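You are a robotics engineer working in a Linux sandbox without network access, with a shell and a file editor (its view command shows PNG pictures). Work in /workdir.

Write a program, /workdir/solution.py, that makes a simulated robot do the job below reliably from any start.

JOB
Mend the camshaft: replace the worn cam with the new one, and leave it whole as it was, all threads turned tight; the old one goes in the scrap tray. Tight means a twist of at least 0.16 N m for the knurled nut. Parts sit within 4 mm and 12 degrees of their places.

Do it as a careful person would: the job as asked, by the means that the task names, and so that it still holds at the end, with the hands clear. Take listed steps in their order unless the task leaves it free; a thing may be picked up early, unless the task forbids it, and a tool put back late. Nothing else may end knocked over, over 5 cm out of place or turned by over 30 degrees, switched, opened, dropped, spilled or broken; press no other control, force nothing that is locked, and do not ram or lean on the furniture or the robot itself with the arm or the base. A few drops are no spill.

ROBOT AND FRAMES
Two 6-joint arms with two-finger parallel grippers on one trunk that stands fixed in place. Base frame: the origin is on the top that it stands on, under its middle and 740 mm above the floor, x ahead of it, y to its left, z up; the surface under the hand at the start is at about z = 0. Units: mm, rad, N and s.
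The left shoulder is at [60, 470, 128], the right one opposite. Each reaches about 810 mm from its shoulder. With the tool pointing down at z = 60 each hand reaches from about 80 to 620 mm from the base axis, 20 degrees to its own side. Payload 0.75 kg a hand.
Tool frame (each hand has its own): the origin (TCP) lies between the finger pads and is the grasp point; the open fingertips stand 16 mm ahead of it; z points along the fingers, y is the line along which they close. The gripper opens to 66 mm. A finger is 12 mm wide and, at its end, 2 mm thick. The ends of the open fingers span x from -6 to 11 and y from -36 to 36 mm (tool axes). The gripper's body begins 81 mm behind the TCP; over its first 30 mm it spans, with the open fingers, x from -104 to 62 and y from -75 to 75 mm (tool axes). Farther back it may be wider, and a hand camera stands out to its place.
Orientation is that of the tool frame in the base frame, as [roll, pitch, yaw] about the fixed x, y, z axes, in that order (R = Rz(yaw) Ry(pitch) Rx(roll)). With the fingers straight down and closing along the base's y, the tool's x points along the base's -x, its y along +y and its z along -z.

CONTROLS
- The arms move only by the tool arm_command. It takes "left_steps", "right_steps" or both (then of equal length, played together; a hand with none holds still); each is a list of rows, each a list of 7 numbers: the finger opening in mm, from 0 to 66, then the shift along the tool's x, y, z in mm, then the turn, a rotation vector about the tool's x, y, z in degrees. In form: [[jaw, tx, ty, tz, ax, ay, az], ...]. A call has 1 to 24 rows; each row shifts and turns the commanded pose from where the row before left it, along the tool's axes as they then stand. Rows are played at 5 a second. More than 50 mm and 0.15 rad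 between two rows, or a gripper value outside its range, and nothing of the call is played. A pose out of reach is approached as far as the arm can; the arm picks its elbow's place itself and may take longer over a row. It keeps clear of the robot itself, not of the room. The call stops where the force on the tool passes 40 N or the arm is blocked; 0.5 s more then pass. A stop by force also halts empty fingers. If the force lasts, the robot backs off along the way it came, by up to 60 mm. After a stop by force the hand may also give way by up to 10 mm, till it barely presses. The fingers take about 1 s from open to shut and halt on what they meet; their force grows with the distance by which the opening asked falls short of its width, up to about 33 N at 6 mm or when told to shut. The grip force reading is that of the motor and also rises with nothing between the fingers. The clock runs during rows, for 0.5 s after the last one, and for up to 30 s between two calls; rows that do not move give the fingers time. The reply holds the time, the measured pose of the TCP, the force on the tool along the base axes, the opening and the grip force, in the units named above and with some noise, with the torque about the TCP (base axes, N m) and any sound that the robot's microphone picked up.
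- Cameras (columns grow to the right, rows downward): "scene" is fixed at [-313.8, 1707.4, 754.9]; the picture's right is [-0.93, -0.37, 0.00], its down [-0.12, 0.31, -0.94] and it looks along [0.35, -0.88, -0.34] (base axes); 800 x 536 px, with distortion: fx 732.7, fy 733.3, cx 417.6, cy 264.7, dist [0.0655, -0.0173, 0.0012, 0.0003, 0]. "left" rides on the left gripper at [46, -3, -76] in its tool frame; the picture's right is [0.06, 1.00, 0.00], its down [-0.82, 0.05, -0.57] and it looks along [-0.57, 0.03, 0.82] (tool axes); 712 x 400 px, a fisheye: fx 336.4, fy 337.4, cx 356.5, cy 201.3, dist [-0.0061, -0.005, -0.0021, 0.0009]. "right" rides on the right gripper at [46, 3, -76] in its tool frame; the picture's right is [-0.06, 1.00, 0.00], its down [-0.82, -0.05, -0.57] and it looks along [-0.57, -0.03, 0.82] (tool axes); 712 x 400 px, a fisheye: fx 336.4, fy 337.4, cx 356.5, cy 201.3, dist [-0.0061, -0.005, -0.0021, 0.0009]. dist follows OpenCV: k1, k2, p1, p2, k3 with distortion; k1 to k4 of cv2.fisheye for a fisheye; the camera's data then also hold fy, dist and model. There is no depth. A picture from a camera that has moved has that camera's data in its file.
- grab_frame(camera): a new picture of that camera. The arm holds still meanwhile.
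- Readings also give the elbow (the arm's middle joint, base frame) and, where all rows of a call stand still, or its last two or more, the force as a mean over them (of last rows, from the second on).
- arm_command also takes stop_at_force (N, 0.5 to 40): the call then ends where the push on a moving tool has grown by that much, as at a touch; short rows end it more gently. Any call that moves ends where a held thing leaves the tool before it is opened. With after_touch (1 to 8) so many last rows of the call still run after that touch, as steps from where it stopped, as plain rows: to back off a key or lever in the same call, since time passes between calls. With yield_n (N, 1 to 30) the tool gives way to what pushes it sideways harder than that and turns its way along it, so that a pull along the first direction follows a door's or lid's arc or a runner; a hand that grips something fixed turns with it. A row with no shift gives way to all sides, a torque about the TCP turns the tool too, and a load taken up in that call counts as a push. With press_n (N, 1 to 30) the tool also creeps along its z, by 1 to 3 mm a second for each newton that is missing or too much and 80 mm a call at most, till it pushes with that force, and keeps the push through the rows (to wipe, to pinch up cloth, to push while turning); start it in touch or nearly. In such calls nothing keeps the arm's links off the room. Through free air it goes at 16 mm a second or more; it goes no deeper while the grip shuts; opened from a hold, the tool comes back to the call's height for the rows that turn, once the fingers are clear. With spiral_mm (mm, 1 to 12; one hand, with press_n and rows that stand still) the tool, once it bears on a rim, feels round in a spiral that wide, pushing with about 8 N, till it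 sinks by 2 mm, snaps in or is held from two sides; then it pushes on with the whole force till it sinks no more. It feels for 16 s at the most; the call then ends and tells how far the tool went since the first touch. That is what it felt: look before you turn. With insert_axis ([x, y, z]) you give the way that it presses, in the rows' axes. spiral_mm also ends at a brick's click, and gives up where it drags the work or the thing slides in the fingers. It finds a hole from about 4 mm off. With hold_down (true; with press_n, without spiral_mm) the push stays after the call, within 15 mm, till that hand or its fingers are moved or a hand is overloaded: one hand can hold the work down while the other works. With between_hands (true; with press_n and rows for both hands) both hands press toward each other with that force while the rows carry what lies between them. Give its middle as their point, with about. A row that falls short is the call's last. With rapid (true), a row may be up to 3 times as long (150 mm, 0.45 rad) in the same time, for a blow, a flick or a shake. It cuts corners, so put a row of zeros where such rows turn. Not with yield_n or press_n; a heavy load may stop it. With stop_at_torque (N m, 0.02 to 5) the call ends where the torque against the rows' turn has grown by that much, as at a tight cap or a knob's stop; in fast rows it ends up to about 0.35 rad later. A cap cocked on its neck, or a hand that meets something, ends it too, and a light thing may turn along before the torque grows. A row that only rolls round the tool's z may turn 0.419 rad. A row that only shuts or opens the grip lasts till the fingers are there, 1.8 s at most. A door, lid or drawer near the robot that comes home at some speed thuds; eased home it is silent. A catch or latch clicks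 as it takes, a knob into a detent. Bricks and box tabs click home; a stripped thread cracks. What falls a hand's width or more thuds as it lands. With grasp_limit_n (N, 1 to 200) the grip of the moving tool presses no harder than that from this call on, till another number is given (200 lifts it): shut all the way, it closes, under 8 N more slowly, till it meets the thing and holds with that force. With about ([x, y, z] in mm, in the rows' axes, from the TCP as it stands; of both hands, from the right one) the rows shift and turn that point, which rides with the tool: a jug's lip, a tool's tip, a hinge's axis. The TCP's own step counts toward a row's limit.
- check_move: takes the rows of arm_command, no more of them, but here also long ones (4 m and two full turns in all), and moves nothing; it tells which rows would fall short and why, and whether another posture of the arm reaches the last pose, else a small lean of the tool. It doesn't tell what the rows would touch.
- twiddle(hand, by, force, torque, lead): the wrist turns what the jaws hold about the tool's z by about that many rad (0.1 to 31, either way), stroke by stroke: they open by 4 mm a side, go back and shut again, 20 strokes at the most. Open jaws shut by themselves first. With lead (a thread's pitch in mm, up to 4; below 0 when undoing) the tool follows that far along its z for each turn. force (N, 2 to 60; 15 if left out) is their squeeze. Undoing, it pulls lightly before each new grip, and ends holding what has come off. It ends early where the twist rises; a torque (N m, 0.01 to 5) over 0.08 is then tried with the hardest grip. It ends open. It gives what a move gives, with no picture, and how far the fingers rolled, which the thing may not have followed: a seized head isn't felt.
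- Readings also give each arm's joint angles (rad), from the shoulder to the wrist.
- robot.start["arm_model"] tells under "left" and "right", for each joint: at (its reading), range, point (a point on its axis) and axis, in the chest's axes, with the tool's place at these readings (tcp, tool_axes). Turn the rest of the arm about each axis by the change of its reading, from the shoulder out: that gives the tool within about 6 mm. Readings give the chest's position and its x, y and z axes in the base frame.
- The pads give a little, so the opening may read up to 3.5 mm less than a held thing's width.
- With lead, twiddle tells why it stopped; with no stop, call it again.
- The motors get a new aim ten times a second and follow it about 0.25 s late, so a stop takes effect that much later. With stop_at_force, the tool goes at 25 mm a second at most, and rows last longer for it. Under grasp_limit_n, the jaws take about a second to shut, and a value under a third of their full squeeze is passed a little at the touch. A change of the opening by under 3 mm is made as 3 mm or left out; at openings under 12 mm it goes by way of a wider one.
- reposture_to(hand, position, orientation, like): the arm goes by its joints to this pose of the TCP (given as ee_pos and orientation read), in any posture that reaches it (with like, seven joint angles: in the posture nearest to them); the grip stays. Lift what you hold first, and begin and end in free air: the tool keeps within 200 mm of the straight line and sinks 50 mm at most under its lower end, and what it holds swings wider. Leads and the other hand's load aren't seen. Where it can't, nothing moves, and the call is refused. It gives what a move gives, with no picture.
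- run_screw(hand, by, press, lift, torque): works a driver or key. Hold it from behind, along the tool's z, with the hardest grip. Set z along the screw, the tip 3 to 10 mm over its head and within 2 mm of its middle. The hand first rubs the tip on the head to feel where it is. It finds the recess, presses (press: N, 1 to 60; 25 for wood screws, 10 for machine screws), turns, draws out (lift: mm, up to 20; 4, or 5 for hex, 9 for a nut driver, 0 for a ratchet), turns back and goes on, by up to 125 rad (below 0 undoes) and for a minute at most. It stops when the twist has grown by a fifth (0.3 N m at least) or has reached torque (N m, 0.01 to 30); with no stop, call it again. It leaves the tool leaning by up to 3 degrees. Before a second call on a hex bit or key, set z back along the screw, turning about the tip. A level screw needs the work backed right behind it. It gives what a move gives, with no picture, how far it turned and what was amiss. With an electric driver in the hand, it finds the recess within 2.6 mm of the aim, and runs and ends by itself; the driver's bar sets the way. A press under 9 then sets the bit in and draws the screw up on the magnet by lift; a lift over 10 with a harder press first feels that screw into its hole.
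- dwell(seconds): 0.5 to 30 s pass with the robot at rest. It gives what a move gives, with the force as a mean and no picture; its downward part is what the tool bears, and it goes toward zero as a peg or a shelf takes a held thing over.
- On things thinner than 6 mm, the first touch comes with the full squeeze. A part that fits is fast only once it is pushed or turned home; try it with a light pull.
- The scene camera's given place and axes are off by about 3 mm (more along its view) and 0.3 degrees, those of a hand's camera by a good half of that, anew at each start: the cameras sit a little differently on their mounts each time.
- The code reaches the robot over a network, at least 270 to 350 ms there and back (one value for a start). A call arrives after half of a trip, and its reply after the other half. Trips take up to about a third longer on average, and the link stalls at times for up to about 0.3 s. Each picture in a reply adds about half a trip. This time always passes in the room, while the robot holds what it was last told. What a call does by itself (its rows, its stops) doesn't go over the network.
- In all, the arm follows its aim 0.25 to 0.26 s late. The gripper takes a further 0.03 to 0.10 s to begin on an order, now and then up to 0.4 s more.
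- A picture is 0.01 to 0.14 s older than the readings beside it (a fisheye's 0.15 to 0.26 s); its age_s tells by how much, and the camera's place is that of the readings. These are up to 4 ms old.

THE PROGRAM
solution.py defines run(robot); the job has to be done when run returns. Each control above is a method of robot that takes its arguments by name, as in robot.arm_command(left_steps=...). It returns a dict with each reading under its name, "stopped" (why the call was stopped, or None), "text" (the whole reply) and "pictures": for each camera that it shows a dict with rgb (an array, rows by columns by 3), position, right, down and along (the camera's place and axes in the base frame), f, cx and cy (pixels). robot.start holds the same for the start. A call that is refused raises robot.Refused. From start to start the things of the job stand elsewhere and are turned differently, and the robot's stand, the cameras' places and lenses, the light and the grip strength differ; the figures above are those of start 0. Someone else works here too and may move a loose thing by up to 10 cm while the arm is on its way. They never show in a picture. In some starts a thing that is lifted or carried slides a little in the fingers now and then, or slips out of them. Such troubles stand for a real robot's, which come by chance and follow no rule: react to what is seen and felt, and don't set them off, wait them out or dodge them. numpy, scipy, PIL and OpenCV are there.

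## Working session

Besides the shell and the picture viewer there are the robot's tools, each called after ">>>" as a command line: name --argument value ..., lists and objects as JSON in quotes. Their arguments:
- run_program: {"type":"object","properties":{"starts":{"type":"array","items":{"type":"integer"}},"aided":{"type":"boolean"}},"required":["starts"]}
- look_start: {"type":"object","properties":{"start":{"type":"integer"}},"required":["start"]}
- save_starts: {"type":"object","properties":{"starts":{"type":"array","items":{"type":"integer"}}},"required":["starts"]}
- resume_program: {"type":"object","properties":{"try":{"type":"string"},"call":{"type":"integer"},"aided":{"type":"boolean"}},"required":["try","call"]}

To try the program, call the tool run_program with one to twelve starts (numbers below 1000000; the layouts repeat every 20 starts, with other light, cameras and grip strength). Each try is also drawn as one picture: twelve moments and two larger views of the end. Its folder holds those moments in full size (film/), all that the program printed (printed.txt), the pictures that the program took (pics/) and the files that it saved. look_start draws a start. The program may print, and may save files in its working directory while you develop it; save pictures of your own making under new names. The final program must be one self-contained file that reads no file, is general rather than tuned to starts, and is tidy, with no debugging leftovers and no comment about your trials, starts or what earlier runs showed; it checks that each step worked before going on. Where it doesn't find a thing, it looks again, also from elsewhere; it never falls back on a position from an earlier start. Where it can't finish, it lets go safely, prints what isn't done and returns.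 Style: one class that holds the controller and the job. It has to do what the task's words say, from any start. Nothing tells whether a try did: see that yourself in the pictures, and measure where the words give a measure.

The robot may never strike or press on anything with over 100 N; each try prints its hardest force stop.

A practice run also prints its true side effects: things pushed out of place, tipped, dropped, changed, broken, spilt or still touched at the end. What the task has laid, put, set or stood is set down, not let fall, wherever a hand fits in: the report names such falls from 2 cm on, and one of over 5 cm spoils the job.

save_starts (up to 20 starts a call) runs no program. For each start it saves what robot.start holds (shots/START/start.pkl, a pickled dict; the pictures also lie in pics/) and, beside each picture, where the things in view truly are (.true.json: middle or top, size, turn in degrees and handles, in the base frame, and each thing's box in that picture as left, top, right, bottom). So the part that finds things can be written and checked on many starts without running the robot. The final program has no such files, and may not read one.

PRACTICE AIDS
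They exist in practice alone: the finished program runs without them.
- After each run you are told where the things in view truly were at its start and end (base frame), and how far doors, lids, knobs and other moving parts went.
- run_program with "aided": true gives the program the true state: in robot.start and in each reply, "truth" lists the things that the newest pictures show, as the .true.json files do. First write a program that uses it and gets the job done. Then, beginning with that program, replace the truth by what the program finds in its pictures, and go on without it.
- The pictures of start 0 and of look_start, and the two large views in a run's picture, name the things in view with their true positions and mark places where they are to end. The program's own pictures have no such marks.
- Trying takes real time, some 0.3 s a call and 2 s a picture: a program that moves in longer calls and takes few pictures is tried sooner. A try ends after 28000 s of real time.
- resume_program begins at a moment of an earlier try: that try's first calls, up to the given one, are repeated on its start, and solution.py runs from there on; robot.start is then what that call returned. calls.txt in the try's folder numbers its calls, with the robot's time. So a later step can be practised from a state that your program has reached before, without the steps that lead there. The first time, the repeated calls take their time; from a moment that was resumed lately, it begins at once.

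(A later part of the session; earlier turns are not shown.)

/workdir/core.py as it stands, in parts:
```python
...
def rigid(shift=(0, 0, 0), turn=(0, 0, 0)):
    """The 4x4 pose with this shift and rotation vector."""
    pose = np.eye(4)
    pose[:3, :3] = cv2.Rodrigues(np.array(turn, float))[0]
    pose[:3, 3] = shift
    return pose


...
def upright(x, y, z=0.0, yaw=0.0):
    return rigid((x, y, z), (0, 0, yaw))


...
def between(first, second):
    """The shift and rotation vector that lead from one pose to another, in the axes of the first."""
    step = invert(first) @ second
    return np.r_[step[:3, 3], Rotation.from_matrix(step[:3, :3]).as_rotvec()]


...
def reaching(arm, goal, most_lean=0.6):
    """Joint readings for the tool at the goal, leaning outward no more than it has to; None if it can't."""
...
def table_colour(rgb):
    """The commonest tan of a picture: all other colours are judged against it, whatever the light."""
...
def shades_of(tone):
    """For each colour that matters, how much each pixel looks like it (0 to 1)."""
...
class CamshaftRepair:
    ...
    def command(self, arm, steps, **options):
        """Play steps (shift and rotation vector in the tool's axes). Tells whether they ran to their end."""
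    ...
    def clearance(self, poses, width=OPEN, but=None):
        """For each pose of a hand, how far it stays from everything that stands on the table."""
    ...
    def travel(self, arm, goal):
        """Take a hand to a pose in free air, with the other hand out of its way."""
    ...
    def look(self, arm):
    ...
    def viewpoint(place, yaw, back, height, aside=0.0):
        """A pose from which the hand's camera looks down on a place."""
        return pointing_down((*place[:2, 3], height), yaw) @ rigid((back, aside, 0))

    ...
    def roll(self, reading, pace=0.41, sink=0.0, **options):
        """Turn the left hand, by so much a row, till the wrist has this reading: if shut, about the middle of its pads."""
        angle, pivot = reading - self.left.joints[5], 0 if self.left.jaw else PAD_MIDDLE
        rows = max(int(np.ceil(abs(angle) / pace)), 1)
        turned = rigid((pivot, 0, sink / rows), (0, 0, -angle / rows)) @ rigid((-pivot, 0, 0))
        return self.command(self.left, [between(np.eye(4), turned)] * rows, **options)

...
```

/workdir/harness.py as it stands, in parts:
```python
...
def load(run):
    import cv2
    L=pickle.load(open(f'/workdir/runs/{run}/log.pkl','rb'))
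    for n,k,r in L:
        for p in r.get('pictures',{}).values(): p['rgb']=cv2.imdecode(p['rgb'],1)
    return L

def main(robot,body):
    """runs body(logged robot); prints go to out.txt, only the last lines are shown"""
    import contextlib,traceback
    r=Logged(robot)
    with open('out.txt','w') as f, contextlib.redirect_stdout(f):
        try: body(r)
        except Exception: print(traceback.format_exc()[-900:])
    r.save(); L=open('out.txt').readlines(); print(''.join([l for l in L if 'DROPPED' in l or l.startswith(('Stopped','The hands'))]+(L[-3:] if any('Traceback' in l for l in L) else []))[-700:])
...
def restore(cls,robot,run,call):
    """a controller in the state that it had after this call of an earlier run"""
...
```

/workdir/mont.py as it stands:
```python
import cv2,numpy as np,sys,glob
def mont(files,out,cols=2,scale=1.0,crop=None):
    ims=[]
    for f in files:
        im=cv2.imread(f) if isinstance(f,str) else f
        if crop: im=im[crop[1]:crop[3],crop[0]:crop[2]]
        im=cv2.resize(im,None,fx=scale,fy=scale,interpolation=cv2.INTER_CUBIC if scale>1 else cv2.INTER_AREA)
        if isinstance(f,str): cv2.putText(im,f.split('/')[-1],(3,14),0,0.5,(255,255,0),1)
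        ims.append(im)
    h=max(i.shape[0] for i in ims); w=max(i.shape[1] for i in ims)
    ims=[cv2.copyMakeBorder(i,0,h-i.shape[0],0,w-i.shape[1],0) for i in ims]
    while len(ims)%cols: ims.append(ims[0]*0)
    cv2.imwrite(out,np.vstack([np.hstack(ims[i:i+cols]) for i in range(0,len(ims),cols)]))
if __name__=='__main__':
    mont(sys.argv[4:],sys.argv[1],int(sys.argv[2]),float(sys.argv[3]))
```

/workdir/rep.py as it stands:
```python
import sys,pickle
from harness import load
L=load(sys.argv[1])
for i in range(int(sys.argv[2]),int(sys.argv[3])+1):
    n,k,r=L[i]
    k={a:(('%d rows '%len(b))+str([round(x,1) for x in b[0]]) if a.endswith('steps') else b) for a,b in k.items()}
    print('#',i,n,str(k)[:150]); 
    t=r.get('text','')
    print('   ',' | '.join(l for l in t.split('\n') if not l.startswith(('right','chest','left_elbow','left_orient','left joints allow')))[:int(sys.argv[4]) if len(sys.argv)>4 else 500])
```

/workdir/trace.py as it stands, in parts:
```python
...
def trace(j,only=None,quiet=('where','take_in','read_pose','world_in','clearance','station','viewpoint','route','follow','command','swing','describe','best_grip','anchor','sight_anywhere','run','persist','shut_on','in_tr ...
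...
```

```bash
cd /workdir && grep -A22 "DROPPED" runs/024_start26/out.txt | cut -c1-150 | head -30; grep -B14 -A3 "Stopped" runs/024_start26/out.txt | cut -c1-150; python3 - <<'E'
from harness import load
import cv2,numpy as np
from mont import mont
for run in ('024_start26','024_start23'):
    L=load(run); ims=[]
    for i,(n,k,r) in enumerate(L):
        if n=='grab_frame' and (80<i<92 if run.endswith('26') else 255<i<270):
            ims.append(r['pictures'][k['camera']]['rgb'][...,::-1].copy()); print(run,i,[(t['name'],t['centre'],t['tilt']) for t in r['truth'] if t.get('tilt',0)>10])
    mont(ims[:4],'v/a%s.png'%run[-2:],2,1)
E
```

```text
#80 DROPPED in slide (-91 150 39.3 -60) 173.2
#82 173s find_fallen nut
#82   set_jaw left 66.0 -> None w 66.0
#83 175s   search nut
#83     travel left (-128 208 230.0 -57) -> None [ 0.6  0.6 -0.6][ 0.   0.1 -0.1]
#86     sight views nut (-90 149 0.0 0) 140 -> False  fit 42 0.46 [  7.  -17.9   5.5][ 0.1  0.  -0. ]
#86     sight views nut (-81 -92 1.4 -0) 420 -> False  fit 41 0.45 [ 2.5 -5.3  1.5][-0.  0.  0.]
#86     travel left (-160 149 230.0 0) -> None [0.6 0.5 0. ][ 0.1 -0.1 -0.1]
#88     sight views nut (-90 149 0.0 0) 140 -> False  fit 33 0.36 [  5.3 -17.3   0.4][0. 0. 0.]
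#88     sight views nut (-81 -92 1.4 -0) 420 -> False  fit 33 0.36 [ 2.5  0.  -0.3][0. 0. 0.]
#88     travel left (-61 213 230.0 -114) -> None [-1.7  0.8 -0.4][-0.2 -0.1 -0.1]
#90     sight views nut (-90 149 0.0 0) 140 -> False  fit 37 0.40 [  5.2 -19.    4.1][ 0.1 -0.   0. ]
#90     sight views nut (-81 -92 1.4 -0) 420 -> False  fit 31 0.34 [ 1.6 -5.  -1.1][-0.  0.  0.]
#90     travel left (-128 90 230.0 58) -> None [0.  0.8 0.3][-0.1  0.2 -0.1]
#92     sight views nut (-90 149 0.0 0) 140 -> False  fit 33 0.36 [  7.5 -17.6  -2.1][ 0.1  0.1 -0. ]
#92     sight views nut (-81 -92 1.4 -0) 420 -> False  fit 38 0.41 [-3.4 -0.1 -2.7][-0. -0.  0.]
#92     travel left (-21 160 230.0 -172) -> None [ 1.1  0.9 -0.3][-0.1  0.3  0.1]
#95     sight views nut (-90 149 0.0 0) 140 -> False  fit 42 0.46 [-3.5  0.2  0.2][-0. -0.  0.]
#95     sight views nut (-81 -92 1.4 -0) 420 -> False  fit 32 0.35 [-5.   4.9 -2.8][ 0. -0.  0.]
#95     travel left (-180 239 321.4 -69) -> None [-0.5 -0.1  1.6][ 0.1 -0.1 -0. ]
#97     sight views nut (-90 149 0.0 0) 140 -> False  fit 47 0.51 [-0.  12.5 -3.8][-0.  0.  0.]
#97     sight views nut (-81 -92 1.4 -0) 420 -> False  fit 48 0.52 [ 2.6  1.3 -1.2][0. 0. 0.]
#97     travel left (-40 158 321.4 -69) -> None [ 1.2 -0.1  0.8][0.1 0.3 0.3]
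#347           sight views nut (-82 125 0.0 0) 140 -> False  fit 38 0.41 [  1.8 -10.5  -1.9][ 0. -0.  0.]
#347           sight views nut (-79 -94 1.1 0) 420 -> False  fit 39 0.42 [ 3.7 -1.5  2.1][ 0. -0. -0.]
#347           travel left (-13 134 230.0 -172) -> None [0.6 1.2 0.5][ 0.1  0.1 -0.4]
#350           sight views nut (-82 125 0.0 0) 140 -> False  fit 38 0.41 [-2.4 -4.   0.1][-0. -0.  0.]
#350           sight views nut (-79 -94 1.1 0) 420 -> False  fit 38 0.41 [-2.5  1.6 -0.1][-0. -0.  0.]
#350           travel left (-180 236 321.1 -69) -> None [ 1.  -0.9  0.1][ 0.  -0.1 -0.2]
#352           sight views nut (-82 125 0.0 0) 140 -> False  fit 43 0.47 [-0.4  1.2 -0.2][-0.  0. -0.]
#352           sight views nut (-79 -94 1.1 0) 420 -> False  fit 39 0.42 [ 1.7  0.8 -0.7][0. 0. 0.]
#352           travel left (-40 156 321.1 -69) -> None [ 1.2 -1.  -0.3][-0.   0.1  0. ]
#354           sight views nut (-82 125 0.0 0) 140 -> False  fit 39 0.42 [-0.3 -5.4  0.9][ 0. -0. -0.]
#354           sight views nut (-79 -94 1.1 0) 420 -> False  fit 43 0.47 [-1.4  0.6 -1.7][ 0. -0.  0.]
#354           travel left (-119 26 311.1 -69) -> None [-0.7  0.8  1.1][-0.1 -0.1 -0.4]
#356           sight views nut (-82 125 0.0 0) 140 -> False  fit 0 0.00 [0. 0. 0.][0. 0. 0.]
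#356           sight views nut (-79 -94 1.1 0) 420 -> True  fit 35 0.66 [1.4 0.9 0. ][-0.  0.  0.](66 -69 1.1 0)
Stopped: neither hand can get at the nut. Not done: tighten the nut.
#356 731s let_go 
#356   set_jaw left 66.0 -> None w 65.8
#357 733s   retire left
024_start26 85 [('knurled nut', [211.0, 218.0, 17.0], 90)]
024_start26 87 [('knurled nut', [211.0, 218.0, 17.0], 90)]
024_start26 89 [('knurled nut', [211.0, 218.0, 17.0], 90)]
024_start26 91 [('knurled nut', [211.0, 218.0, 17.0], 90)]
024_start23 260 [('cam spacer', [-52.0, 194.0, 16.0], 90)]
024_start23 262 [('cam spacer', [-52.0, 194.0, 16.0], 90)]
024_start23 264 [('cam spacer', [-52.0, 194.0, 16.0], 90)]
024_start23 266 [('cam spacer', [-52.0, 194.0, 16.0], 90)]
024_start23 269 [('cam spacer', [-52.0, 194.0, 16.0], 90)]
```

View /workdir/v/a26.png

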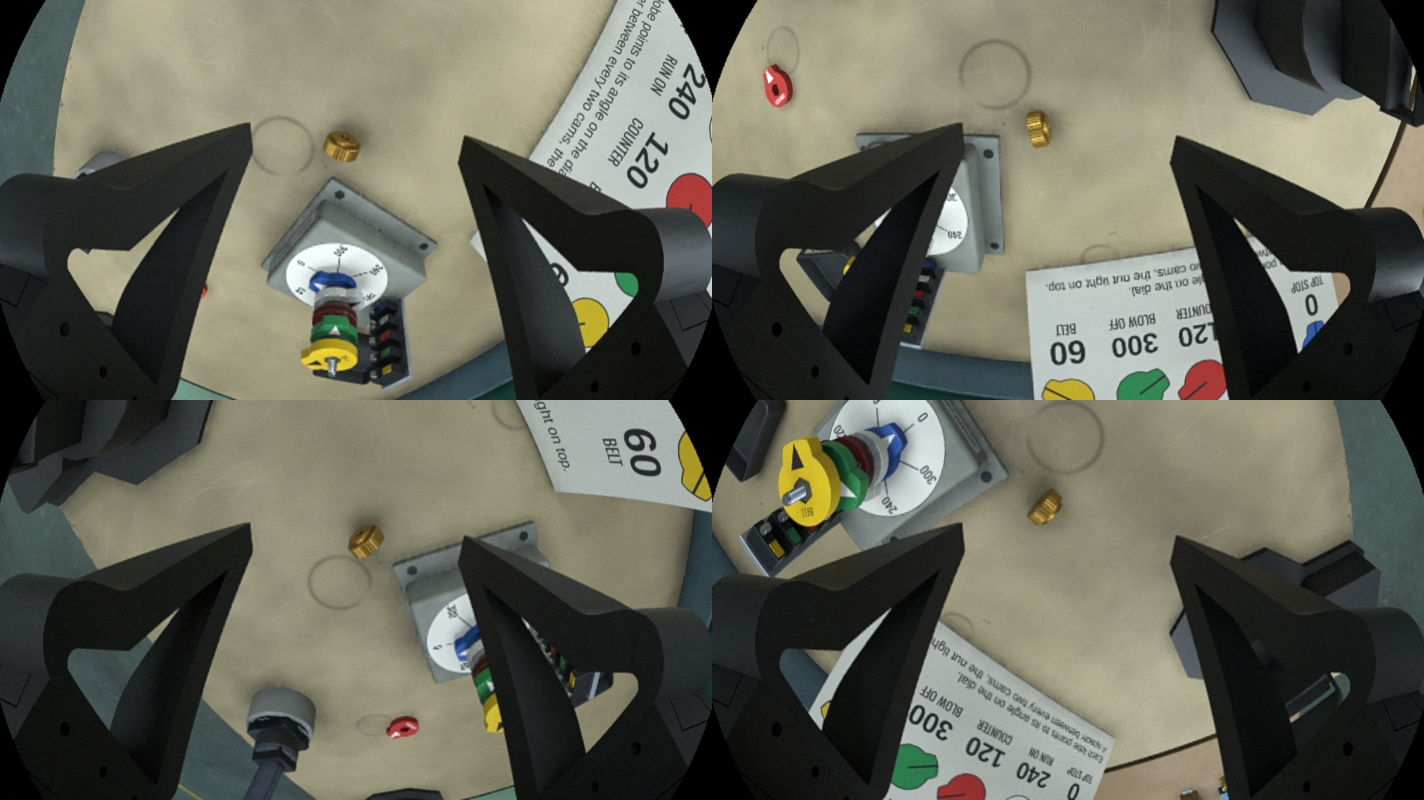

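View /workdir/v/a23.png

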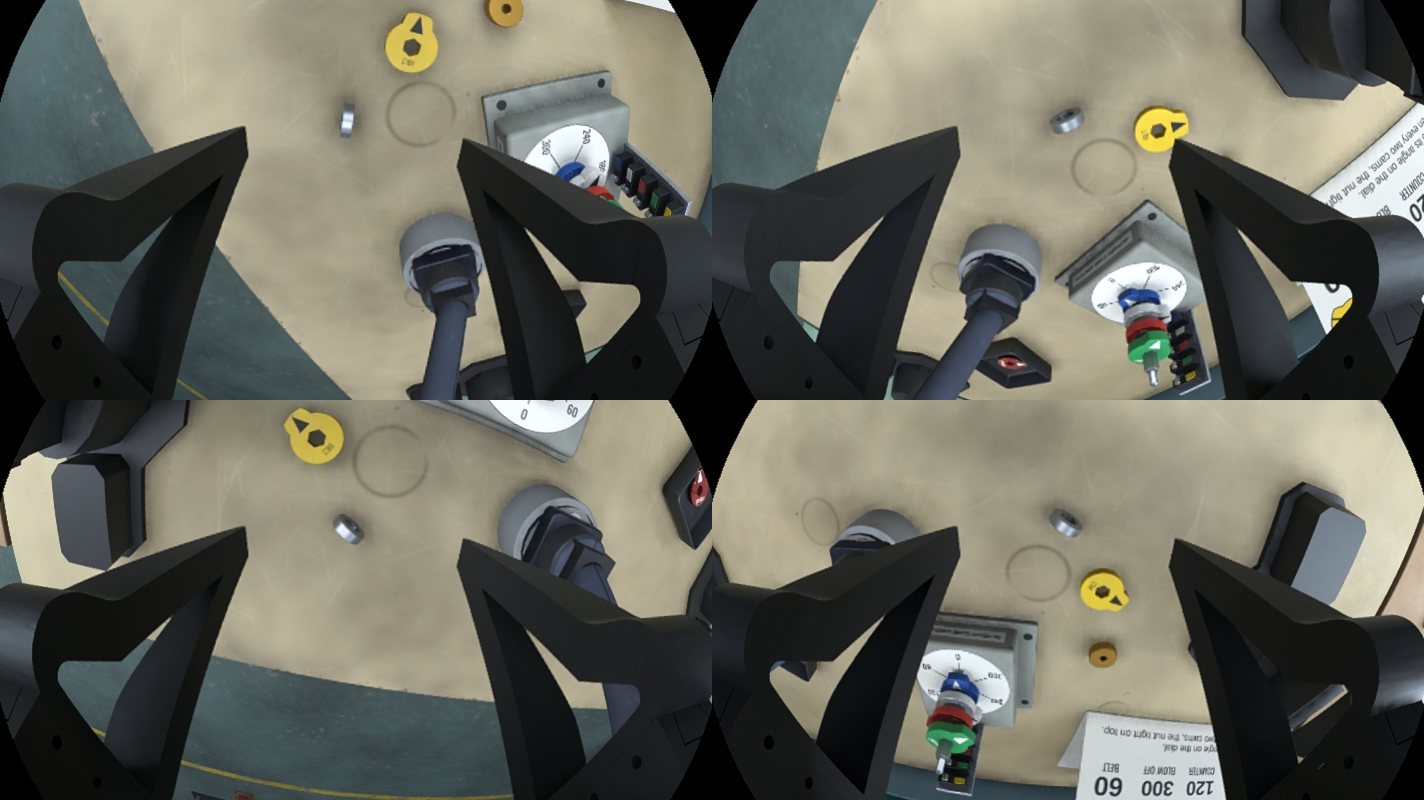

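```bash
cd /workdir && cat > drops.py <<'E'
import sys,re,glob,numpy as np
from harness import load
for f in sorted(sum([glob.glob('runs/'+a+'*/out.txt') for a in sys.argv[1:]],[])):
    run=f.split('/')[1]; idx=[int(m) for m in re.findall(r'#(\d+) DROPPED',open(f).read())]
    if not idx: continue
    L=load(run)
    for i in idx:
        print(run,i)
        for m in range(i-2,i+3):
            n,k,r=L[m]; h='right' if 'right_steps' in k or k.get('hand')=='right' or k.get('camera')=='right' else 'left'
            p=np.array(r.get(h+'_ee_pos',[0,0,0]))
            near=[(t['name'][:9],t['centre'],t['yaw'],t['tilt']) for t in r.get('truth',[]) if 'centre' in t and t['size'][0]<60 and np.hypot(*(np.array(t['centre'])-p)[:2])<70 and (t['centre'][2]>p[2]-40 or t['centre'][2]<30)]
            print('  ',m,n[:7],len(k.get(h+'_steps',[])),r.get('time'),p,r.get(h+'_width'),near,(r.get('stopped')or'')[:50],[v for kk,v in r.items() if 'heard' in kk])
E
python3 drops.py 024
```

```text
024_start23 255
   253 arm_com 4 504.4 [-49.9 188.8  17.2] 65.8 [('cam space', [-49.0, 195.0, 5.0], 150.0, 0)]  []
   254 arm_com 1 506.0 [-54.4 191.   17.1] 30.8 [('cam space', [-53.0, 198.0, 5.0], 150.0, 0)]  []
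   255 arm_com 5 508.5 [-49.9 187.   57.3] 0.0 [('cam space', [-52.0, 194.0, 16.0], 63.0, 90)] stopped in row 5 (left hand): the held thing left  []
   256 repostu 0 509.6 [-49.6 186.6  57.3] 0.0 [('cam space', [-52.0, 194.0, 16.0], 63.0, 90)]  []
   257 arm_com 1 511.4 [-49.4 185.7  57.1] 66.1 [('cam space', [-52.0, 194.0, 16.0], 63.0, 90)]  []
024_start26 80
   78 arm_com 4 169.3 [205.4 240.7 119.5] 32.3 [('knurled n', [206.0, 238.0, 106.0], 138.0, 0)]  []
   79 grab_fr 0 None [0 0 0] None []  []
   80 arm_com 6 172.2 [205.3 242.6  39.3] 0.0 [('knurled n', [211.0, 218.0, 17.0], -163.0, 90)] stopped in row 6 (left hand): the held thing left  []
   81 repostu 0 173.2 [204.9 242.4  39.3] 0.0 [('knurled n', [211.0, 218.0, 17.0], -163.0, 90)]  []
   82 arm_com 1 175.1 [204.9 242.3  39.4] 66.0 [('knurled n', [211.0, 218.0, 17.0], -163.0, 90)]  []
024_start28 105
   103 arm_com 4 216.2 [143.7  40.9 153. ] 41.9 [('green cam', [142.0, 45.0, 128.0], -150.0, 0), ('cam space', [144.0, 41.0, 138.0], -90.0, 0)]  []
   104 arm_com 1 217.6 [143.5  40.5 153. ] 30.8 [('green cam', [142.0, 44.0, 128.0], -150.0, 0), ('cam space', [144.0, 42.0, 138.0], -92.0, 0)]  []
   105 arm_com 8 220.4 [143.2  41.6 208.4] 0.0 [] stopped in row 8 (left hand): the held thing left  []
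   106 repostu 0 221.4 [143.4  41.  208.4] 0.0 []  []
   107 arm_com 1 223.2 [143.2  41.8 208.8] 66.0 []  []
```

```bash
cd /workdir && cat > solution.py <<'E'
for f in ('core','harness','trace'): exec(open('/workdir/%s.py'%f).read())
def run(robot): main(robot,body)
def body(r):
    j=restore(CamshaftRepair,r,'024_start26',82); trace(j); a=j.left
    p=upright(211-295,218-90,0)
    for yaw,back,h in ((-73,60,70),(107,60,70),(-73,30,70),(107,30,70),(17,30,80),(-40,60,90),(140,60,90)):
        pose=j.viewpoint(p,np.radians(yaw),back,h)
        if reaching(a,pose,0.3) is None or j.clearance(pose)[0]<8: print('Stopped no',yaw); continue
        j.travel(a,pose); j.look(a)
E
sed -n 80,84p runs/024_start26/calls.txt | cut -c1-100
```

```text
80 172.2 s arm_command
81 173.2 s reposture_to
82 175.1 s arm_command
83 176.6 s arm_command
84 178.6 s arm_command
```

>>> resume_program --try "024_start26" --call 82 --aided true

```text
start 26: the program ran to its end; ended at 203 s after 16 calls; force stops 0; side effects: none; picture: runs/025_start26/film.png
truly, at the start (base frame, mm): blue cam middle [291.0, 90.0, 65.0], turned -90.0 degrees; cam spacer middle [295.0, 90.0, 76.0], turned -90.0 degrees; white cam middle [297.0, 93.0, 86.0], turned 150.0 degrees; cam spacer middle [295.0, 90.0, 97.0], turned -90.0 degrees; new cam middle [156.0, -110.0, 6.0], turned -67.0 degrees; cam spacer middle [295.0, 90.0, 117.0], turned -90.0 degrees; green cam middle [293.0, 93.0, 128.0], turned -150.0 degrees; cam spacer middle [295.0, 90.0, 138.0], turned -90.0 degrees; yellow cam middle [293.0, 87.0, 149.0], turned -30.0 degrees; knurled nut middle [295.0, 90.0, 165.0], turned -90.0 degrees; worn cam middle [297.0, 87.0, 107.0], turned 30.0 degrees; scrap tray top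 [456.0, -100.0, 4.0], turned -77.0 degrees; cam switch housing middle [307.0, 90.0, 85.0], turned -90.0 degrees; timing chart middle [457.0, 429.0, 133.0], turned -76.0 degrees; scrap tray middle [456.0, -100.0, 18.0], turned -77.0 degrees
truly, at the end (base frame, mm): blue cam middle [290.0, 92.0, 65.0], turned -90.0 degrees; cam spacer middle [294.0, 92.0, 76.0], turned -90.0 degrees; white cam middle [296.0, 95.0, 86.0], turned 150.0 degrees; cam spacer middle [294.0, 92.0, 97.0], turned -90.0 degrees; new cam middle [156.0, -110.0, 6.0], turned -67.0 degrees; cam spacer middle [294.0, 92.0, 117.0], turned -90.0 degrees; green cam middle [292.0, 95.0, 128.0], turned -150.0 degrees; cam spacer middle [294.0, 92.0, 138.0], turned -90.0 degrees; yellow cam middle [292.0, 88.0, 149.0], turned -30.0 degrees; knurled nut middle [211.0, 218.0, 17.0], turned -163.0 degrees; worn cam middle [296.0, 88.0, 107.0], turned 30.0 degrees; cam switch housing middle [306.0, 91.0, 85.0], turned -90.0 degrees; timing chart middle [457.0, 429.0, 133.0], turned -76.0 degrees
Stopped no 107
Stopped no 140
```

```bash
cd /workdir && python3 - <<'E'
from harness import load
from dbg import *
L=load('025_start26'); ims=[]
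for i,(n,k,r) in enumerate(L):
    if n=='grab_frame':
        im=r['pictures']['left']['rgb']; v=shades_of(((im+8.)/(table_colour(im.astype(np.float32))+8)).astype(np.float32))['golden']
        v=cv2.blur(v,(41,41)); v[:, :200]=0; v[:,520:]=0; y,x=np.unravel_index(v.argmax(),v.shape); y=np.clip(y,55,345)
        ims.append(im[y-55:y+55,x-60:x+60,::-1].copy())
mont(ims,'v/a.png',3,3.5)
E
```

```text
(no output)
```

View /workdir/v/a.png

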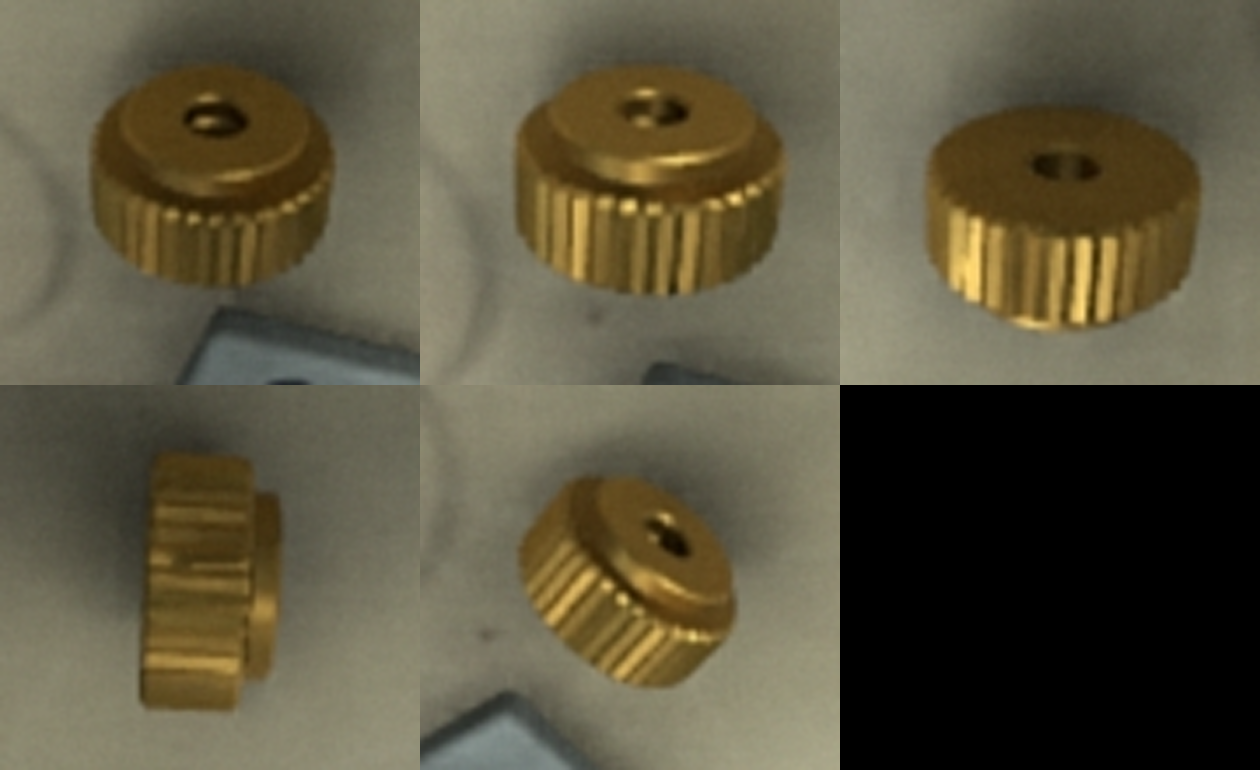

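```bash
cd /workdir && cat > solution.py <<'E'
for f in ('core','harness','trace'): exec(open('/workdir/%s.py'%f).read())
def run(robot): main(robot,body)
def nutz(j): return [(t['centre'][2],t['yaw']) for t in j.reply.get('truth',[]) if 'nut' in t['name'] or 'yellow' in t['name']]
def body(r):
    q=r.start['left_joint angles'][-1]; z=r.start['left_ee_pos'][1]
    run,call,skip={(1,1):('024_start24',339,4.0),(1,0):('024_start25',334,4.6),(0,1):('024_start24',38,0)}[int(q>0),int(z>40)]
    j=restore(CamshaftRepair,r,run,call); j.robot.job=j; a=j.left
    def step(d):
        ang=d; turned=rigid((0,0,0),(0,0,-ang)); j.command(a,[between(np.eye(4),turned)]+[np.zeros(6)]*2)
        print('%.3f %.2f'%(a.joints[5],j.reply['left_torque'][2]),j.reply['left_contact_force'][2],nutz(j),j.reply.get('heard',''))
        return j.reply['left_torque'][2]
    if skip:
        j.roll(q-skip)
        for k in range(24):
            if step(-0.07)>0.38: break
        print('undo')
        for k in range(12): step(0.07)
    else:
        for k in range(12): step(0.07)
        print('redo')
        for k in range(20):
            if step(-0.07)>0.38: break
E
python3 rep.py 024_start24 37 39 330
```

```text
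# 37 arm_command {'left_steps': '3 rows [48.0, -3.2, 1.5, -7.5, -0.3, 0.9, -0.6]'}
    time: 74.2 | left_ee_pos: [188.3, 91.0, 176.7] | left_contact_force: [4.2, -8.4, 1.0] | left_torque: [0.15, 0.14, -0.03] | left_width: 48.0 | left_finger_force: 0.0 | left_joint angles: [1.218, 0.14, 0.0, 1.567, 0.051, 1.424, -2.784]
# 38 arm_command {'left_steps': '1 rows [0.0, 0.0, 0.0, 0.0, 0.0, 0.0, 0.0]'}
    time: 75.9 | left_ee_pos: [188.3, 91.8, 176.6] | left_contact_force: [2.8, -7.1, 0.8] | left_mean force: [2.36, -7.05, 0.24] | left_torque: [0.09, 0.14, 0.03] | left_width: 32.9 | left_finger_force: 32.9 | left_joint angles: [1.218, 0.138, 0.0, 1.571, 0.051, 1.424, -2.782]
# 39 arm_command {'left_steps': '14 rows [0.0, 0.2, 1.0, 0.0, 0.0, 0.0, -22.8]'}
    time: 79.5 | left_ee_pos: [190.3, 92.6, 177.8] | left_contact_force: [3.8, -8.4, 1.0] | left_torque: [0.07, 0.28, -0.03] | left_width: 32.4 | left_finger_force: 33.3 | left_joint angles: [1.213, 0.133, 0.0, 1.573, 0.052, 1.421, 2.789]
```

>>> resume_program --try "024_start24" --call 339 --aided true

```text
start 24: the program ran to its end; ended at 738 s after 37 calls; force stops 0; side effects: cs nut is still touched; picture: runs/026_start24/film.png
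truly, at the start (base frame, mm): blue cam middle [191.0, 90.0, 65.0], turned -90.0 degrees; white cam middle [197.0, 94.0, 86.0], turned 150.0 degrees; new cam middle [40.0, -145.0, 6.0], turned -8.0 degrees; green cam middle [193.0, 94.0, 128.0], turned -150.0 degrees; yellow cam middle [193.0, 87.0, 149.0], turned -30.0 degrees; knurled nut middle [195.0, 90.0, 165.0], turned -90.0 degrees; worn cam middle [197.0, 87.0, 107.0], turned 30.0 degrees; scrap tray top [371.0, -232.0, 4.0], turned -75.0 degrees; timing chart middle [437.0, 343.0, 133.0], turned -92.0 degrees; cam switch housing middle [207.0, 90.0, 85.0], turned -90.0 degrees; scrap tray middle [371.0, -232.0, 18.0], turned -75.0 degrees
truly, at the end (base frame, mm): blue cam middle [190.0, 91.0, 65.0], turned -90.0 degrees; white cam middle [196.0, 94.0, 86.0], turned 150.0 degrees; new cam middle [196.0, 88.0, 107.0], turned 30.0 degrees; green cam middle [192.0, 95.0, 128.0], turned -150.0 degrees; yellow cam middle [192.0, 88.0, 149.0], turned -33.0 degrees; knurled nut middle [194.0, 91.0, 163.0], turned -144.0 degrees; worn cam middle [377.0, -231.0, 10.0], turned 102.0 degrees; scrap tray top [370.0, -232.0, 4.0], turned -75.0 degrees; cam switch housing middle [206.0, 91.0, 85.0], turned -90.0 degrees; timing chart middle [437.0, 343.0, 133.0], turned -92.0 degrees; scrap tray middle [370.0, -232.0, 18.0], turned -75.0 degrees
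```

>>> resume_program --try "024_start25" --call 334 --aided true

```text
start 25: the program ran to its end; ended at 767 s after 43 calls; force stops 0; side effects: cs nut is still touched; picture: runs/027_start25/film.png
truly, at the start (base frame, mm): blue cam middle [241.0, -10.0, 65.0], turned -90.0 degrees; cam spacer middle [245.0, -10.0, 76.0], turned -90.0 degrees; white cam middle [247.0, -6.0, 86.0], turned 150.0 degrees; cam spacer middle [245.0, -10.0, 97.0], turned -90.0 degrees; new cam middle [190.0, -198.0, 6.0], turned -7.0 degrees; cam spacer middle [245.0, -10.0, 117.0], turned -90.0 degrees; green cam middle [243.0, -6.0, 128.0], turned -150.0 degrees; cam spacer middle [245.0, -10.0, 138.0], turned -90.0 degrees; yellow cam middle [243.0, -13.0, 149.0], turned -30.0 degrees; knurled nut middle [245.0, -10.0, 165.0], turned -90.0 degrees; worn cam middle [247.0, -13.0, 107.0], turned 30.0 degrees; scrap tray top [366.0, -218.0, 4.0], turned -122.0 degrees; scrap tray middle [366.0, -218.0, 18.0], turned -122.0 degrees; timing chart middle [494.0, 265.0, 133.0], turned -93.0 degrees; cam switch housing middle [257.0, -10.0, 85.0], turned -90.0 degrees
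truly, at the end (base frame, mm): blue cam middle [241.0, -10.0, 65.0], turned -90.0 degrees; cam spacer middle [245.0, -10.0, 76.0], turned -90.0 degrees; white cam middle [247.0, -6.0, 86.0], turned 150.0 degrees; cam spacer middle [245.0, -10.0, 97.0], turned -90.0 degrees; new cam middle [247.0, -13.0, 107.0], turned 32.0 degrees; cam spacer middle [245.0, -10.0, 118.0], turned -90.0 degrees; green cam middle [243.0, -7.0, 128.0], turned -149.0 degrees; cam spacer middle [245.0, -10.0, 139.0], turned -99.0 degrees; yellow cam middle [243.0, -13.0, 149.0], turned -31.0 degrees; knurled nut middle [245.0, -10.0, 165.0], turned 179.0 degrees; worn cam middle [370.0, -216.0, 10.0], turned 60.0 degrees; scrap tray top [366.0, -218.0, 4.0], turned -122.0 degrees; cam switch housing middle [257.0, -10.0, 85.0], turned -90.0 degrees; scrap tray middle [366.0, -218.0, 18.0], turned -122.0 degrees; timing chart middle [494.0, 265.0, 133.0], turned -93.0 degrees
```

>>> resume_program --try "024_start24" --call 38 --aided true

```text
start 24: the program ran to its end; ended at 111 s after 24 calls; force stops 0; side effects: cs nut is still touched; picture: runs/028_start24/film.png
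truly, at the start (base frame, mm): blue cam middle [191.0, 90.0, 65.0], turned -90.0 degrees; white cam middle [197.0, 94.0, 86.0], turned 150.0 degrees; new cam middle [40.0, -145.0, 6.0], turned -8.0 degrees; green cam middle [193.0, 94.0, 128.0], turned -150.0 degrees; yellow cam middle [193.0, 87.0, 149.0], turned -30.0 degrees; knurled nut middle [195.0, 90.0, 165.0], turned -90.0 degrees; worn cam middle [197.0, 87.0, 107.0], turned 30.0 degrees; scrap tray top [371.0, -232.0, 4.0], turned -75.0 degrees; timing chart middle [437.0, 343.0, 133.0], turned -92.0 degrees; cam switch housing middle [207.0, 90.0, 85.0], turned -90.0 degrees; scrap tray middle [371.0, -232.0, 18.0], turned -75.0 degrees
truly, at the end (base frame, mm): blue cam middle [191.0, 90.0, 65.0], turned -90.0 degrees; white cam middle [197.0, 94.0, 86.0], turned 150.0 degrees; new cam middle [40.0, -145.0, 6.0], turned -8.0 degrees; green cam middle [193.0, 94.0, 128.0], turned -150.0 degrees; yellow cam middle [193.0, 87.0, 149.0], turned -30.0 degrees; knurled nut middle [195.0, 90.0, 165.0], turned -90.0 degrees; worn cam middle [197.0, 87.0, 107.0], turned 30.0 degrees; scrap tray top [371.0, -232.0, 4.0], turned -75.0 degrees; cam switch housing middle [207.0, 90.0, 85.0], turned -90.0 degrees; timing chart middle [437.0, 343.0, 133.0], turned -92.0 degrees; scrap tray middle [371.0, -232.0, 18.0], turned -75.0 degrees
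```

```bash
cd /workdir && for d in runs/026* runs/027* runs/028*; do echo $d; cut -c1-100 $d/out.txt | sed 's/\.0\b//g'; done
```

```text
runs/026_start24
-1.257 0.03 1.2 [(149, -31), (163, -98)] 
-1.330 0.03 -0.7 [(149, -31), (163, -102)] 
-1.393 0.07 0 [(149, -31), (163, -106)] 
-1.468 0.08 -2.5 [(149, -31), (163, -110)] 
-1.541 0.10 -2 [(149, -31), (163, -115)] 
-1.610 0.12 -2.3 [(149, -31), (163, -119)] 
-1.682 0.02 -3 [(149, -31), (163, -123)] 
-1.747 0.09 -1.9 [(149, -31), (163, -126)] 
-1.818 0.06 0.2 [(149, -31), (163, -131)] 
-1.892 0.06 -0.2 [(149, -31), (163, -135)] 
-1.961 0.02 -0.4 [(149, -31), (163, -139)] 
-2.028 0.09 -2.5 [(149, -31), (163, -143)] 
-2.104 0.07 -3.6 [(149, -31), (163, -147)] 
-2.168 0.05 0.1 [(149, -32), (163, -151)] 
-2.242 0.02 0.4 [(149, -32), (163, -155)] 
-2.305 0.04 -0.5 [(149, -32), (163, -159)] 
-2.380 0.06 -0.1 [(149, -32), (163, -163)] 
-2.445 0.08 -1.3 [(149, -32), (163, -167)] 
-2.521 0.09 0.2 [(149, -33), (163, -171)] 
-2.588 0.08 0.8 [(149, -33), (163, -175)] 
-2.660 0.07 -1.9 [(149, -33), (163, -179)] 
-2.722 0.11 0.4 [(149, -34), (163, 178)] 
-2.793 0.12 -0.4 [(149, -34), (163, 174)] 
-2.857 0.17 -0.7 [(149, -34), (163, 170)] 
undo
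-2.821 -0.18 0.8 [(149, -34), (163, 172)] 
-2.750 -0.11 0.1 [(149, -34), (163, 176)] 
-2.681 -0.08 -0.3 [(149, -34), (163, 180)] 
-2.610 -0.11 -0.2 [(149, -34), (163, -176)] 
-2.533 -0.05 -1.9 [(149, -34), (163, -172)] 
-2.472 -0.09 -3.4 [(149, -33), (163, -168)] 
-2.391 -0.02 -1.5 [(149, -33), (163, -164)] 
-2.324 -0.06 -3.8 [(149, -33), (163, -160)] 
-2.261 -0.06 -3.2 [(149, -33), (163, -156)] 
-2.190 -0.07 -3.3 [(149, -33), (163, -152)] 
-2.113 -0.05 -3.1 [(149, -33), (163, -148)] 
-2.047 -0.01 -3 [(149, -33), (163, -144)] 
runs/027_start25
-1.862 0.06 6 [(149, -31), (165, -161)] 
-1.928 0.07 5.9 [(149, -31), (165, -165)] 
-1.997 0.10 7 [(149, -31), (165, -169)] 
-2.073 0.02 3.6 [(149, -31), (165, -173)] 
-2.135 0.09 6 [(149, -31), (165, -177)] 
-2.214 0.08 1.8 [(149, -31), (165, 179)] 
-2.285 0.07 0 [(149, -31), (165, 175)] 
-2.350 0.08 -0.1 [(149, -31), (165, 171)] 
-2.415 0.07 0.5 [(149, -31), (165, 167)] 
-2.493 0.09 3.4 [(149, -31), (165, 163)] 
-2.562 0.10 11.1 [(149, -31), (165, 159)] 
-2.628 0.03 0 [(149, -31), (165, 155)] 
-2.708 0.08 -0.6 [(149, -31), (165, 151)] 
-2.773 0.07 10.8 [(149, -31), (165, 147)] 
-2.841 0.04 0 [(149, -31), (164, 143)] 
-2.913 0.01 0.3 [(149, -31), (164, 139)] 
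-2.982 0.03 -0.8 [(149, -31), (164, 135)] 
-3.053 0.04 -0.5 [(149, -31), (164, 131)] 
-3.053 -0.05 -9.5 [(149, -31), (164, 131)] 
-3.053 -0.03 -9.2 [(149, -31), (164, 131)] 
-3.053 0.00 -10.1 [(149, -31), (164, 131)] 
-3.053 -0.06 -9.7 [(149, -31), (164, 131)] 
-3.053 -0.05 -10.4 [(149, -31), (164, 131)] 
-3.053 0.00 -10.2 [(149, -31), (164, 131)] 
undo
-2.985 -0.08 -9.8 [(149, -31), (164, 135)] 
-2.922 -0.03 -0.9 [(149, -31), (164, 139)] 
-2.850 -0.04 -1 [(149, -31), (164, 143)] 
-2.775 -0.05 -1.8 [(149, -31), (165, 147)] 
-2.706 -0.04 -0.2 [(149, -31), (165, 151)] 
-2.641 -0.05 2 [(149, -31), (165, 155)] 
-2.570 -0.03 -8.5 [(149, -31), (165, 159)] 
-2.499 -0.05 -5.3 [(149, -31), (165, 163)] 
-2.432 -0.01 -8.9 [(149, -31), (165, 167)] 
-2.357 -0.08 -6.4 [(149, -31), (165, 171)] 
-2.293 -0.06 -12 [(149, -31), (165, 175)] 
-2.225 -0.02 0.4 [(149, -31), (165, 179)] 
runs/028_start24
-2.718 -0.09 -0.6 [(149, -30), (165, -90)] 
-2.678 -0.37 2 [(149, -30), (165, -90)] 
-2.603 -0.29 1.2 [(149, -30), (165, -86)] 
-2.538 -0.30 -1.9 [(149, -30), (165, -83)] 
-2.468 -0.28 0 [(149, -30), (165, -79)] 
-2.379 -0.22 -1.5 [(149, -30), (165, -74)] 
-2.306 -0.16 0.8 [(149, -30), (165, -70)] 
-2.228 -0.10 -1 [(149, -30), (165, -66)] 
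-2.158 -0.11 0.2 [(149, -30), (165, -62)] 
-2.085 -0.07 -0.4 [(149, -30), (165, -58)] 
-2.016 -0.08 -2.2 [(149, -30), (165, -54)] 
-1.945 -0.11 -0.3 [(149, -30), (165, -49)] 
redo
-2.002 0.04 -0.1 [(149, -30), (165, -53)] 
-2.074 -0.04 -1.9 [(149, -30), (165, -57)] 
-2.144 0.04 -2.5 [(149, -30), (165, -61)] 
-2.210 0.06 0.2 [(149, -30), (165, -64)] 
-2.272 0.09 -0.1 [(149, -30), (165, -68)] 
-2.339 0.17 -0.3 [(149, -30), (165, -72)] 
-2.399 0.17 0.1 [(149, -30), (165, -75)] 
-2.471 0.25 0.5 [(149, -30), (165, -79)] 
-2.529 0.30 -1.7 [(149, -30), (165, -82)] 
-2.598 0.33 -0.8 [(149, -30), (165, -86)] 
-2.669 0.36 -2.3 [(149, -30), (165, -90)] 
-2.705 0.61 0.1 [(149, -30), (165, -90)] 
```

```bash
cd /workdir && python3 - <<'E'
from harness import load
for run in ('024_start25','027_start25','024_start32','022_start22','022_start21'):
    L=load(run); print(run); last=None
    for i,(n,k,r) in enumerate(L):
        T=r.get('truth',[])
        sp=[(t['centre'][2],t['foot_top_z']) for t in T if 'spacer' in t['name'] and t['centre'][2]>110 and t['centre'][2]<141]
        nut=[(t['centre'][2],t['yaw'],t['foot_top_z'],t['tilt']) for t in T if 'nut' in t['name']]
        ye=[t['foot_top_z'] for t in T if 'yellow' in t['name']]
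        if len(sp)==2 and (sp,ye)!=last and ye and ye[0][0]>100: print('  ',i,sp,ye,nut); last=(sp,ye)
E
```

```text
024_start25
   0 [(117.0, [112.0, 122.0]), (138.0, [133.0, 143.0])] [[143.0, 154.0]] [(165.0, -90.0, [156.0, 173.0], 0)]
   89 [(117.0, [112.0, 122.0]), (138.0, [133.0, 143.0])] [[143.0, 155.0]] [(9.0, 155.0, [0.0, 17.0], 0)]
   90 [(117.0, [112.0, 122.0]), (138.0, [133.0, 143.0])] [[191.0, 202.0]] [(9.0, 155.0, [0.0, 17.0], 0)]
   91 [(117.0, [112.0, 122.0]), (138.0, [133.0, 143.0])] [[101.0, 113.0]] [(9.0, 155.0, [0.0, 17.0], 0)]
   271 [(117.0, [112.0, 122.0]), (138.0, [133.0, 143.0])] [[199.0, 211.0]] [(9.0, 155.0, [0.0, 17.0], 0)]
   272 [(117.0, [112.0, 122.0]), (138.0, [133.0, 143.0])] [[196.0, 207.0]] [(9.0, 155.0, [0.0, 17.0], 0)]
   273 [(117.0, [112.0, 122.0]), (138.0, [133.0, 143.0])] [[181.0, 192.0]] [(9.0, 155.0, [0.0, 17.0], 0)]
   275 [(117.0, [112.0, 122.0]), (138.0, [133.0, 143.0])] [[171.0, 183.0]] [(9.0, 155.0, [0.0, 17.0], 0)]
   276 [(117.0, [112.0, 122.0]), (138.0, [133.0, 143.0])] [[162.0, 175.0]] [(9.0, 155.0, [0.0, 17.0], 0)]
   277 [(117.0, [112.0, 122.0]), (138.0, [133.0, 143.0])] [[147.0, 159.0]] [(9.0, 155.0, [0.0, 17.0], 0)]
   278 [(117.0, [112.0, 122.0]), (138.0, [133.0, 143.0])] [[143.0, 156.0]] [(9.0, 155.0, [0.0, 17.0], 0)]
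   279 [(117.0, [112.0, 122.0]), (138.0, [133.0, 143.0])] [[143.0, 154.0]] [(9.0, 155.0, [0.0, 17.0], 0)]
027_start25
   0 [(117.0, [112.0, 122.0]), (138.0, [133.0, 143.0])] [[143.0, 154.0]] [(166.0, 99.0, [157.0, 174.0], 0)]
   1 [(118.0, [113.0, 123.0]), (139.0, [134.0, 144.0])] [[144.0, 155.0]] [(165.0, -157.0, [156.0, 173.0], 0)]
024_start32
   0 [(117.0, [112.0, 122.0]), (138.0, [133.0, 143.0])] [[143.0, 154.0]] [(165.0, -90.0, [156.0, 173.0], 0)]
   91 [(117.0, [112.0, 122.0]), (138.0, [133.0, 143.0])] [[192.0, 203.0]] [(9.0, 143.0, [0.0, 17.0], 0)]
   92 [(117.0, [112.0, 122.0]), (138.0, [133.0, 143.0])] [[153.0, 164.0]] [(9.0, 143.0, [0.0, 17.0], 0)]
   254 [(117.0, [112.0, 122.0]), (138.0, [133.0, 143.0])] [[199.0, 210.0]] [(9.0, 143.0, [0.0, 17.0], 0)]
   255 [(117.0, [112.0, 122.0]), (138.0, [133.0, 143.0])] [[198.0, 209.0]] [(9.0, 143.0, [0.0, 17.0], 0)]
   256 [(117.0, [112.0, 122.0]), (138.0, [133.0, 143.0])] [[186.0, 197.0]] [(9.0, 143.0, [0.0, 17.0], 0)]
   258 [(117.0, [112.0, 122.0]), (138.0, [133.0, 143.0])] [[199.0, 210.0]] [(9.0, 143.0, [0.0, 17.0], 0)]
   259 [(117.0, [112.0, 122.0]), (138.0, [133.0, 143.0])] [[205.0, 216.0]] [(9.0, 143.0, [0.0, 17.0], 0)]
   261 [(117.0, [112.0, 122.0]), (138.0, [133.0, 143.0])] [[172.0, 184.0]] [(9.0, 143.0, [0.0, 17.0], 0)]
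   262 [(117.0, [112.0, 122.0]), (138.0, [133.0, 143.0])] [[164.0, 176.0]] [(9.0, 143.0, [0.0, 17.0], 0)]
   263 [(117.0, [112.0, 122.0]), (138.0, [133.0, 143.0])] [[145.0, 157.0]] [(9.0, 143.0, [0.0, 17.0], 0)]
   264 [(117.0, [112.0, 122.0]), (138.0, [133.0, 143.0])] [[143.0, 155.0]] [(9.0, 143.0, [0.0, 17.0], 0)]
   265 [(117.0, [112.0, 122.0]), (138.0, [133.0, 143.0])] [[143.0, 154.0]] [(9.0, 143.0, [0.0, 17.0], 0)]
   321 [(118.0, [113.0, 123.0]), (139.0, [134.0, 144.0])] [[144.0, 155.0]] [(165.0, -107.0, [156.0, 173.0], 0)]
022_start22
   0 [(117.0, [112.0, 122.0]), (138.0, [133.0, 143.0])] [[143.0, 154.0]] [(165.0, -90.0, [156.0, 173.0], 0)]
   87 [(117.0, [112.0, 122.0]), (138.0, [133.0, 143.0])] [[194.0, 205.0]] [(9.0, 147.0, [0.0, 17.0], 0)]
   88 [(117.0, [112.0, 122.0]), (138.0, [133.0, 143.0])] [[154.0, 166.0]] [(9.0, 147.0, [0.0, 17.0], 0)]
   89 [(117.0, [112.0, 122.0]), (138.0, [133.0, 143.0])] [[101.0, 113.0]] [(9.0, 147.0, [0.0, 17.0], 0)]
   90 [(117.0, [112.0, 122.0]), (138.0, [133.0, 143.0])] [[101.0, 112.0]] [(9.0, 147.0, [0.0, 17.0], 0)]
   251 [(117.0, [112.0, 122.0]), (138.0, [133.0, 143.0])] [[198.0, 210.0]] [(9.0, 147.0, [0.0, 17.0], 0)]
   252 [(117.0, [112.0, 122.0]), (138.0, [133.0, 143.0])] [[195.0, 206.0]] [(9.0, 147.0, [0.0, 17.0], 0)]
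   253 [(117.0, [112.0, 122.0]), (138.0, [133.0, 143.0])] [[182.0, 193.0]] [(9.0, 147.0, [0.0, 17.0], 0)]
   255 [(117.0, [112.0, 122.0]), (138.0, [133.0, 143.0])] [[200.0, 212.0]] [(9.0, 147.0, [0.0, 17.0], 0)]
   256 [(117.0, [112.0, 122.0]), (138.0, [133.0, 143.0])] [[205.0, 217.0]] [(9.0, 147.0, [0.0, 17.0], 0)]
   258 [(117.0, [112.0, 122.0]), (138.0, [133.0, 143.0])] [[173.0, 184.0]] [(9.0, 147.0, [0.0, 17.0], 0)]
   259 [(117.0, [112.0, 122.0]), (138.0, [133.0, 143.0])] [[162.0, 174.0]] [(9.0, 147.0, [0.0, 17.0], 0)]
   260 [(117.0, [112.0, 122.0]), (138.0, [133.0, 143.0])] [[148.0, 159.0]] [(9.0, 147.0, [0.0, 17.0], 0)]
   261 [(117.0, [112.0, 122.0]), (138.0, [133.0, 143.0])] [[145.0, 156.0]] [(9.0, 147.0, [0.0, 17.0], 0)]
   262 [(117.0, [112.0, 122.0]), (138.0, [133.0, 143.0])] [[143.0, 154.0]] [(9.0, 147.0, [0.0, 17.0], 0)]
022_start21
   79 [(117.0, [112.0, 122.0]), (138.0, [133.0, 143.0])] [[143.0, 154.0]] [(108.0, 125.0, [99.0, 117.0], 1)]
   94 [(117.0, [112.0, 122.0]), (138.0, [133.0, 143.0])] [[102.0, 114.0]] [(9.0, 125.0, [0.0, 17.0], 0)]
   267 [(117.0, [112.0, 122.0]), (138.0, [133.0, 143.0])] [[197.0, 209.0]] [(9.0, 125.0, [0.0, 17.0], 0)]
   269 [(117.0, [112.0, 122.0]), (138.0, [133.0, 143.0])] [[184.0, 195.0]] [(9.0, 125.0, [0.0, 17.0], 0)]
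   279 [(117.0, [112.0, 122.0]), (138.0, [133.0, 143.0])] [[143.0, 154.0]] [(9.0, 125.0, [0.0, 17.0], 0)]
```

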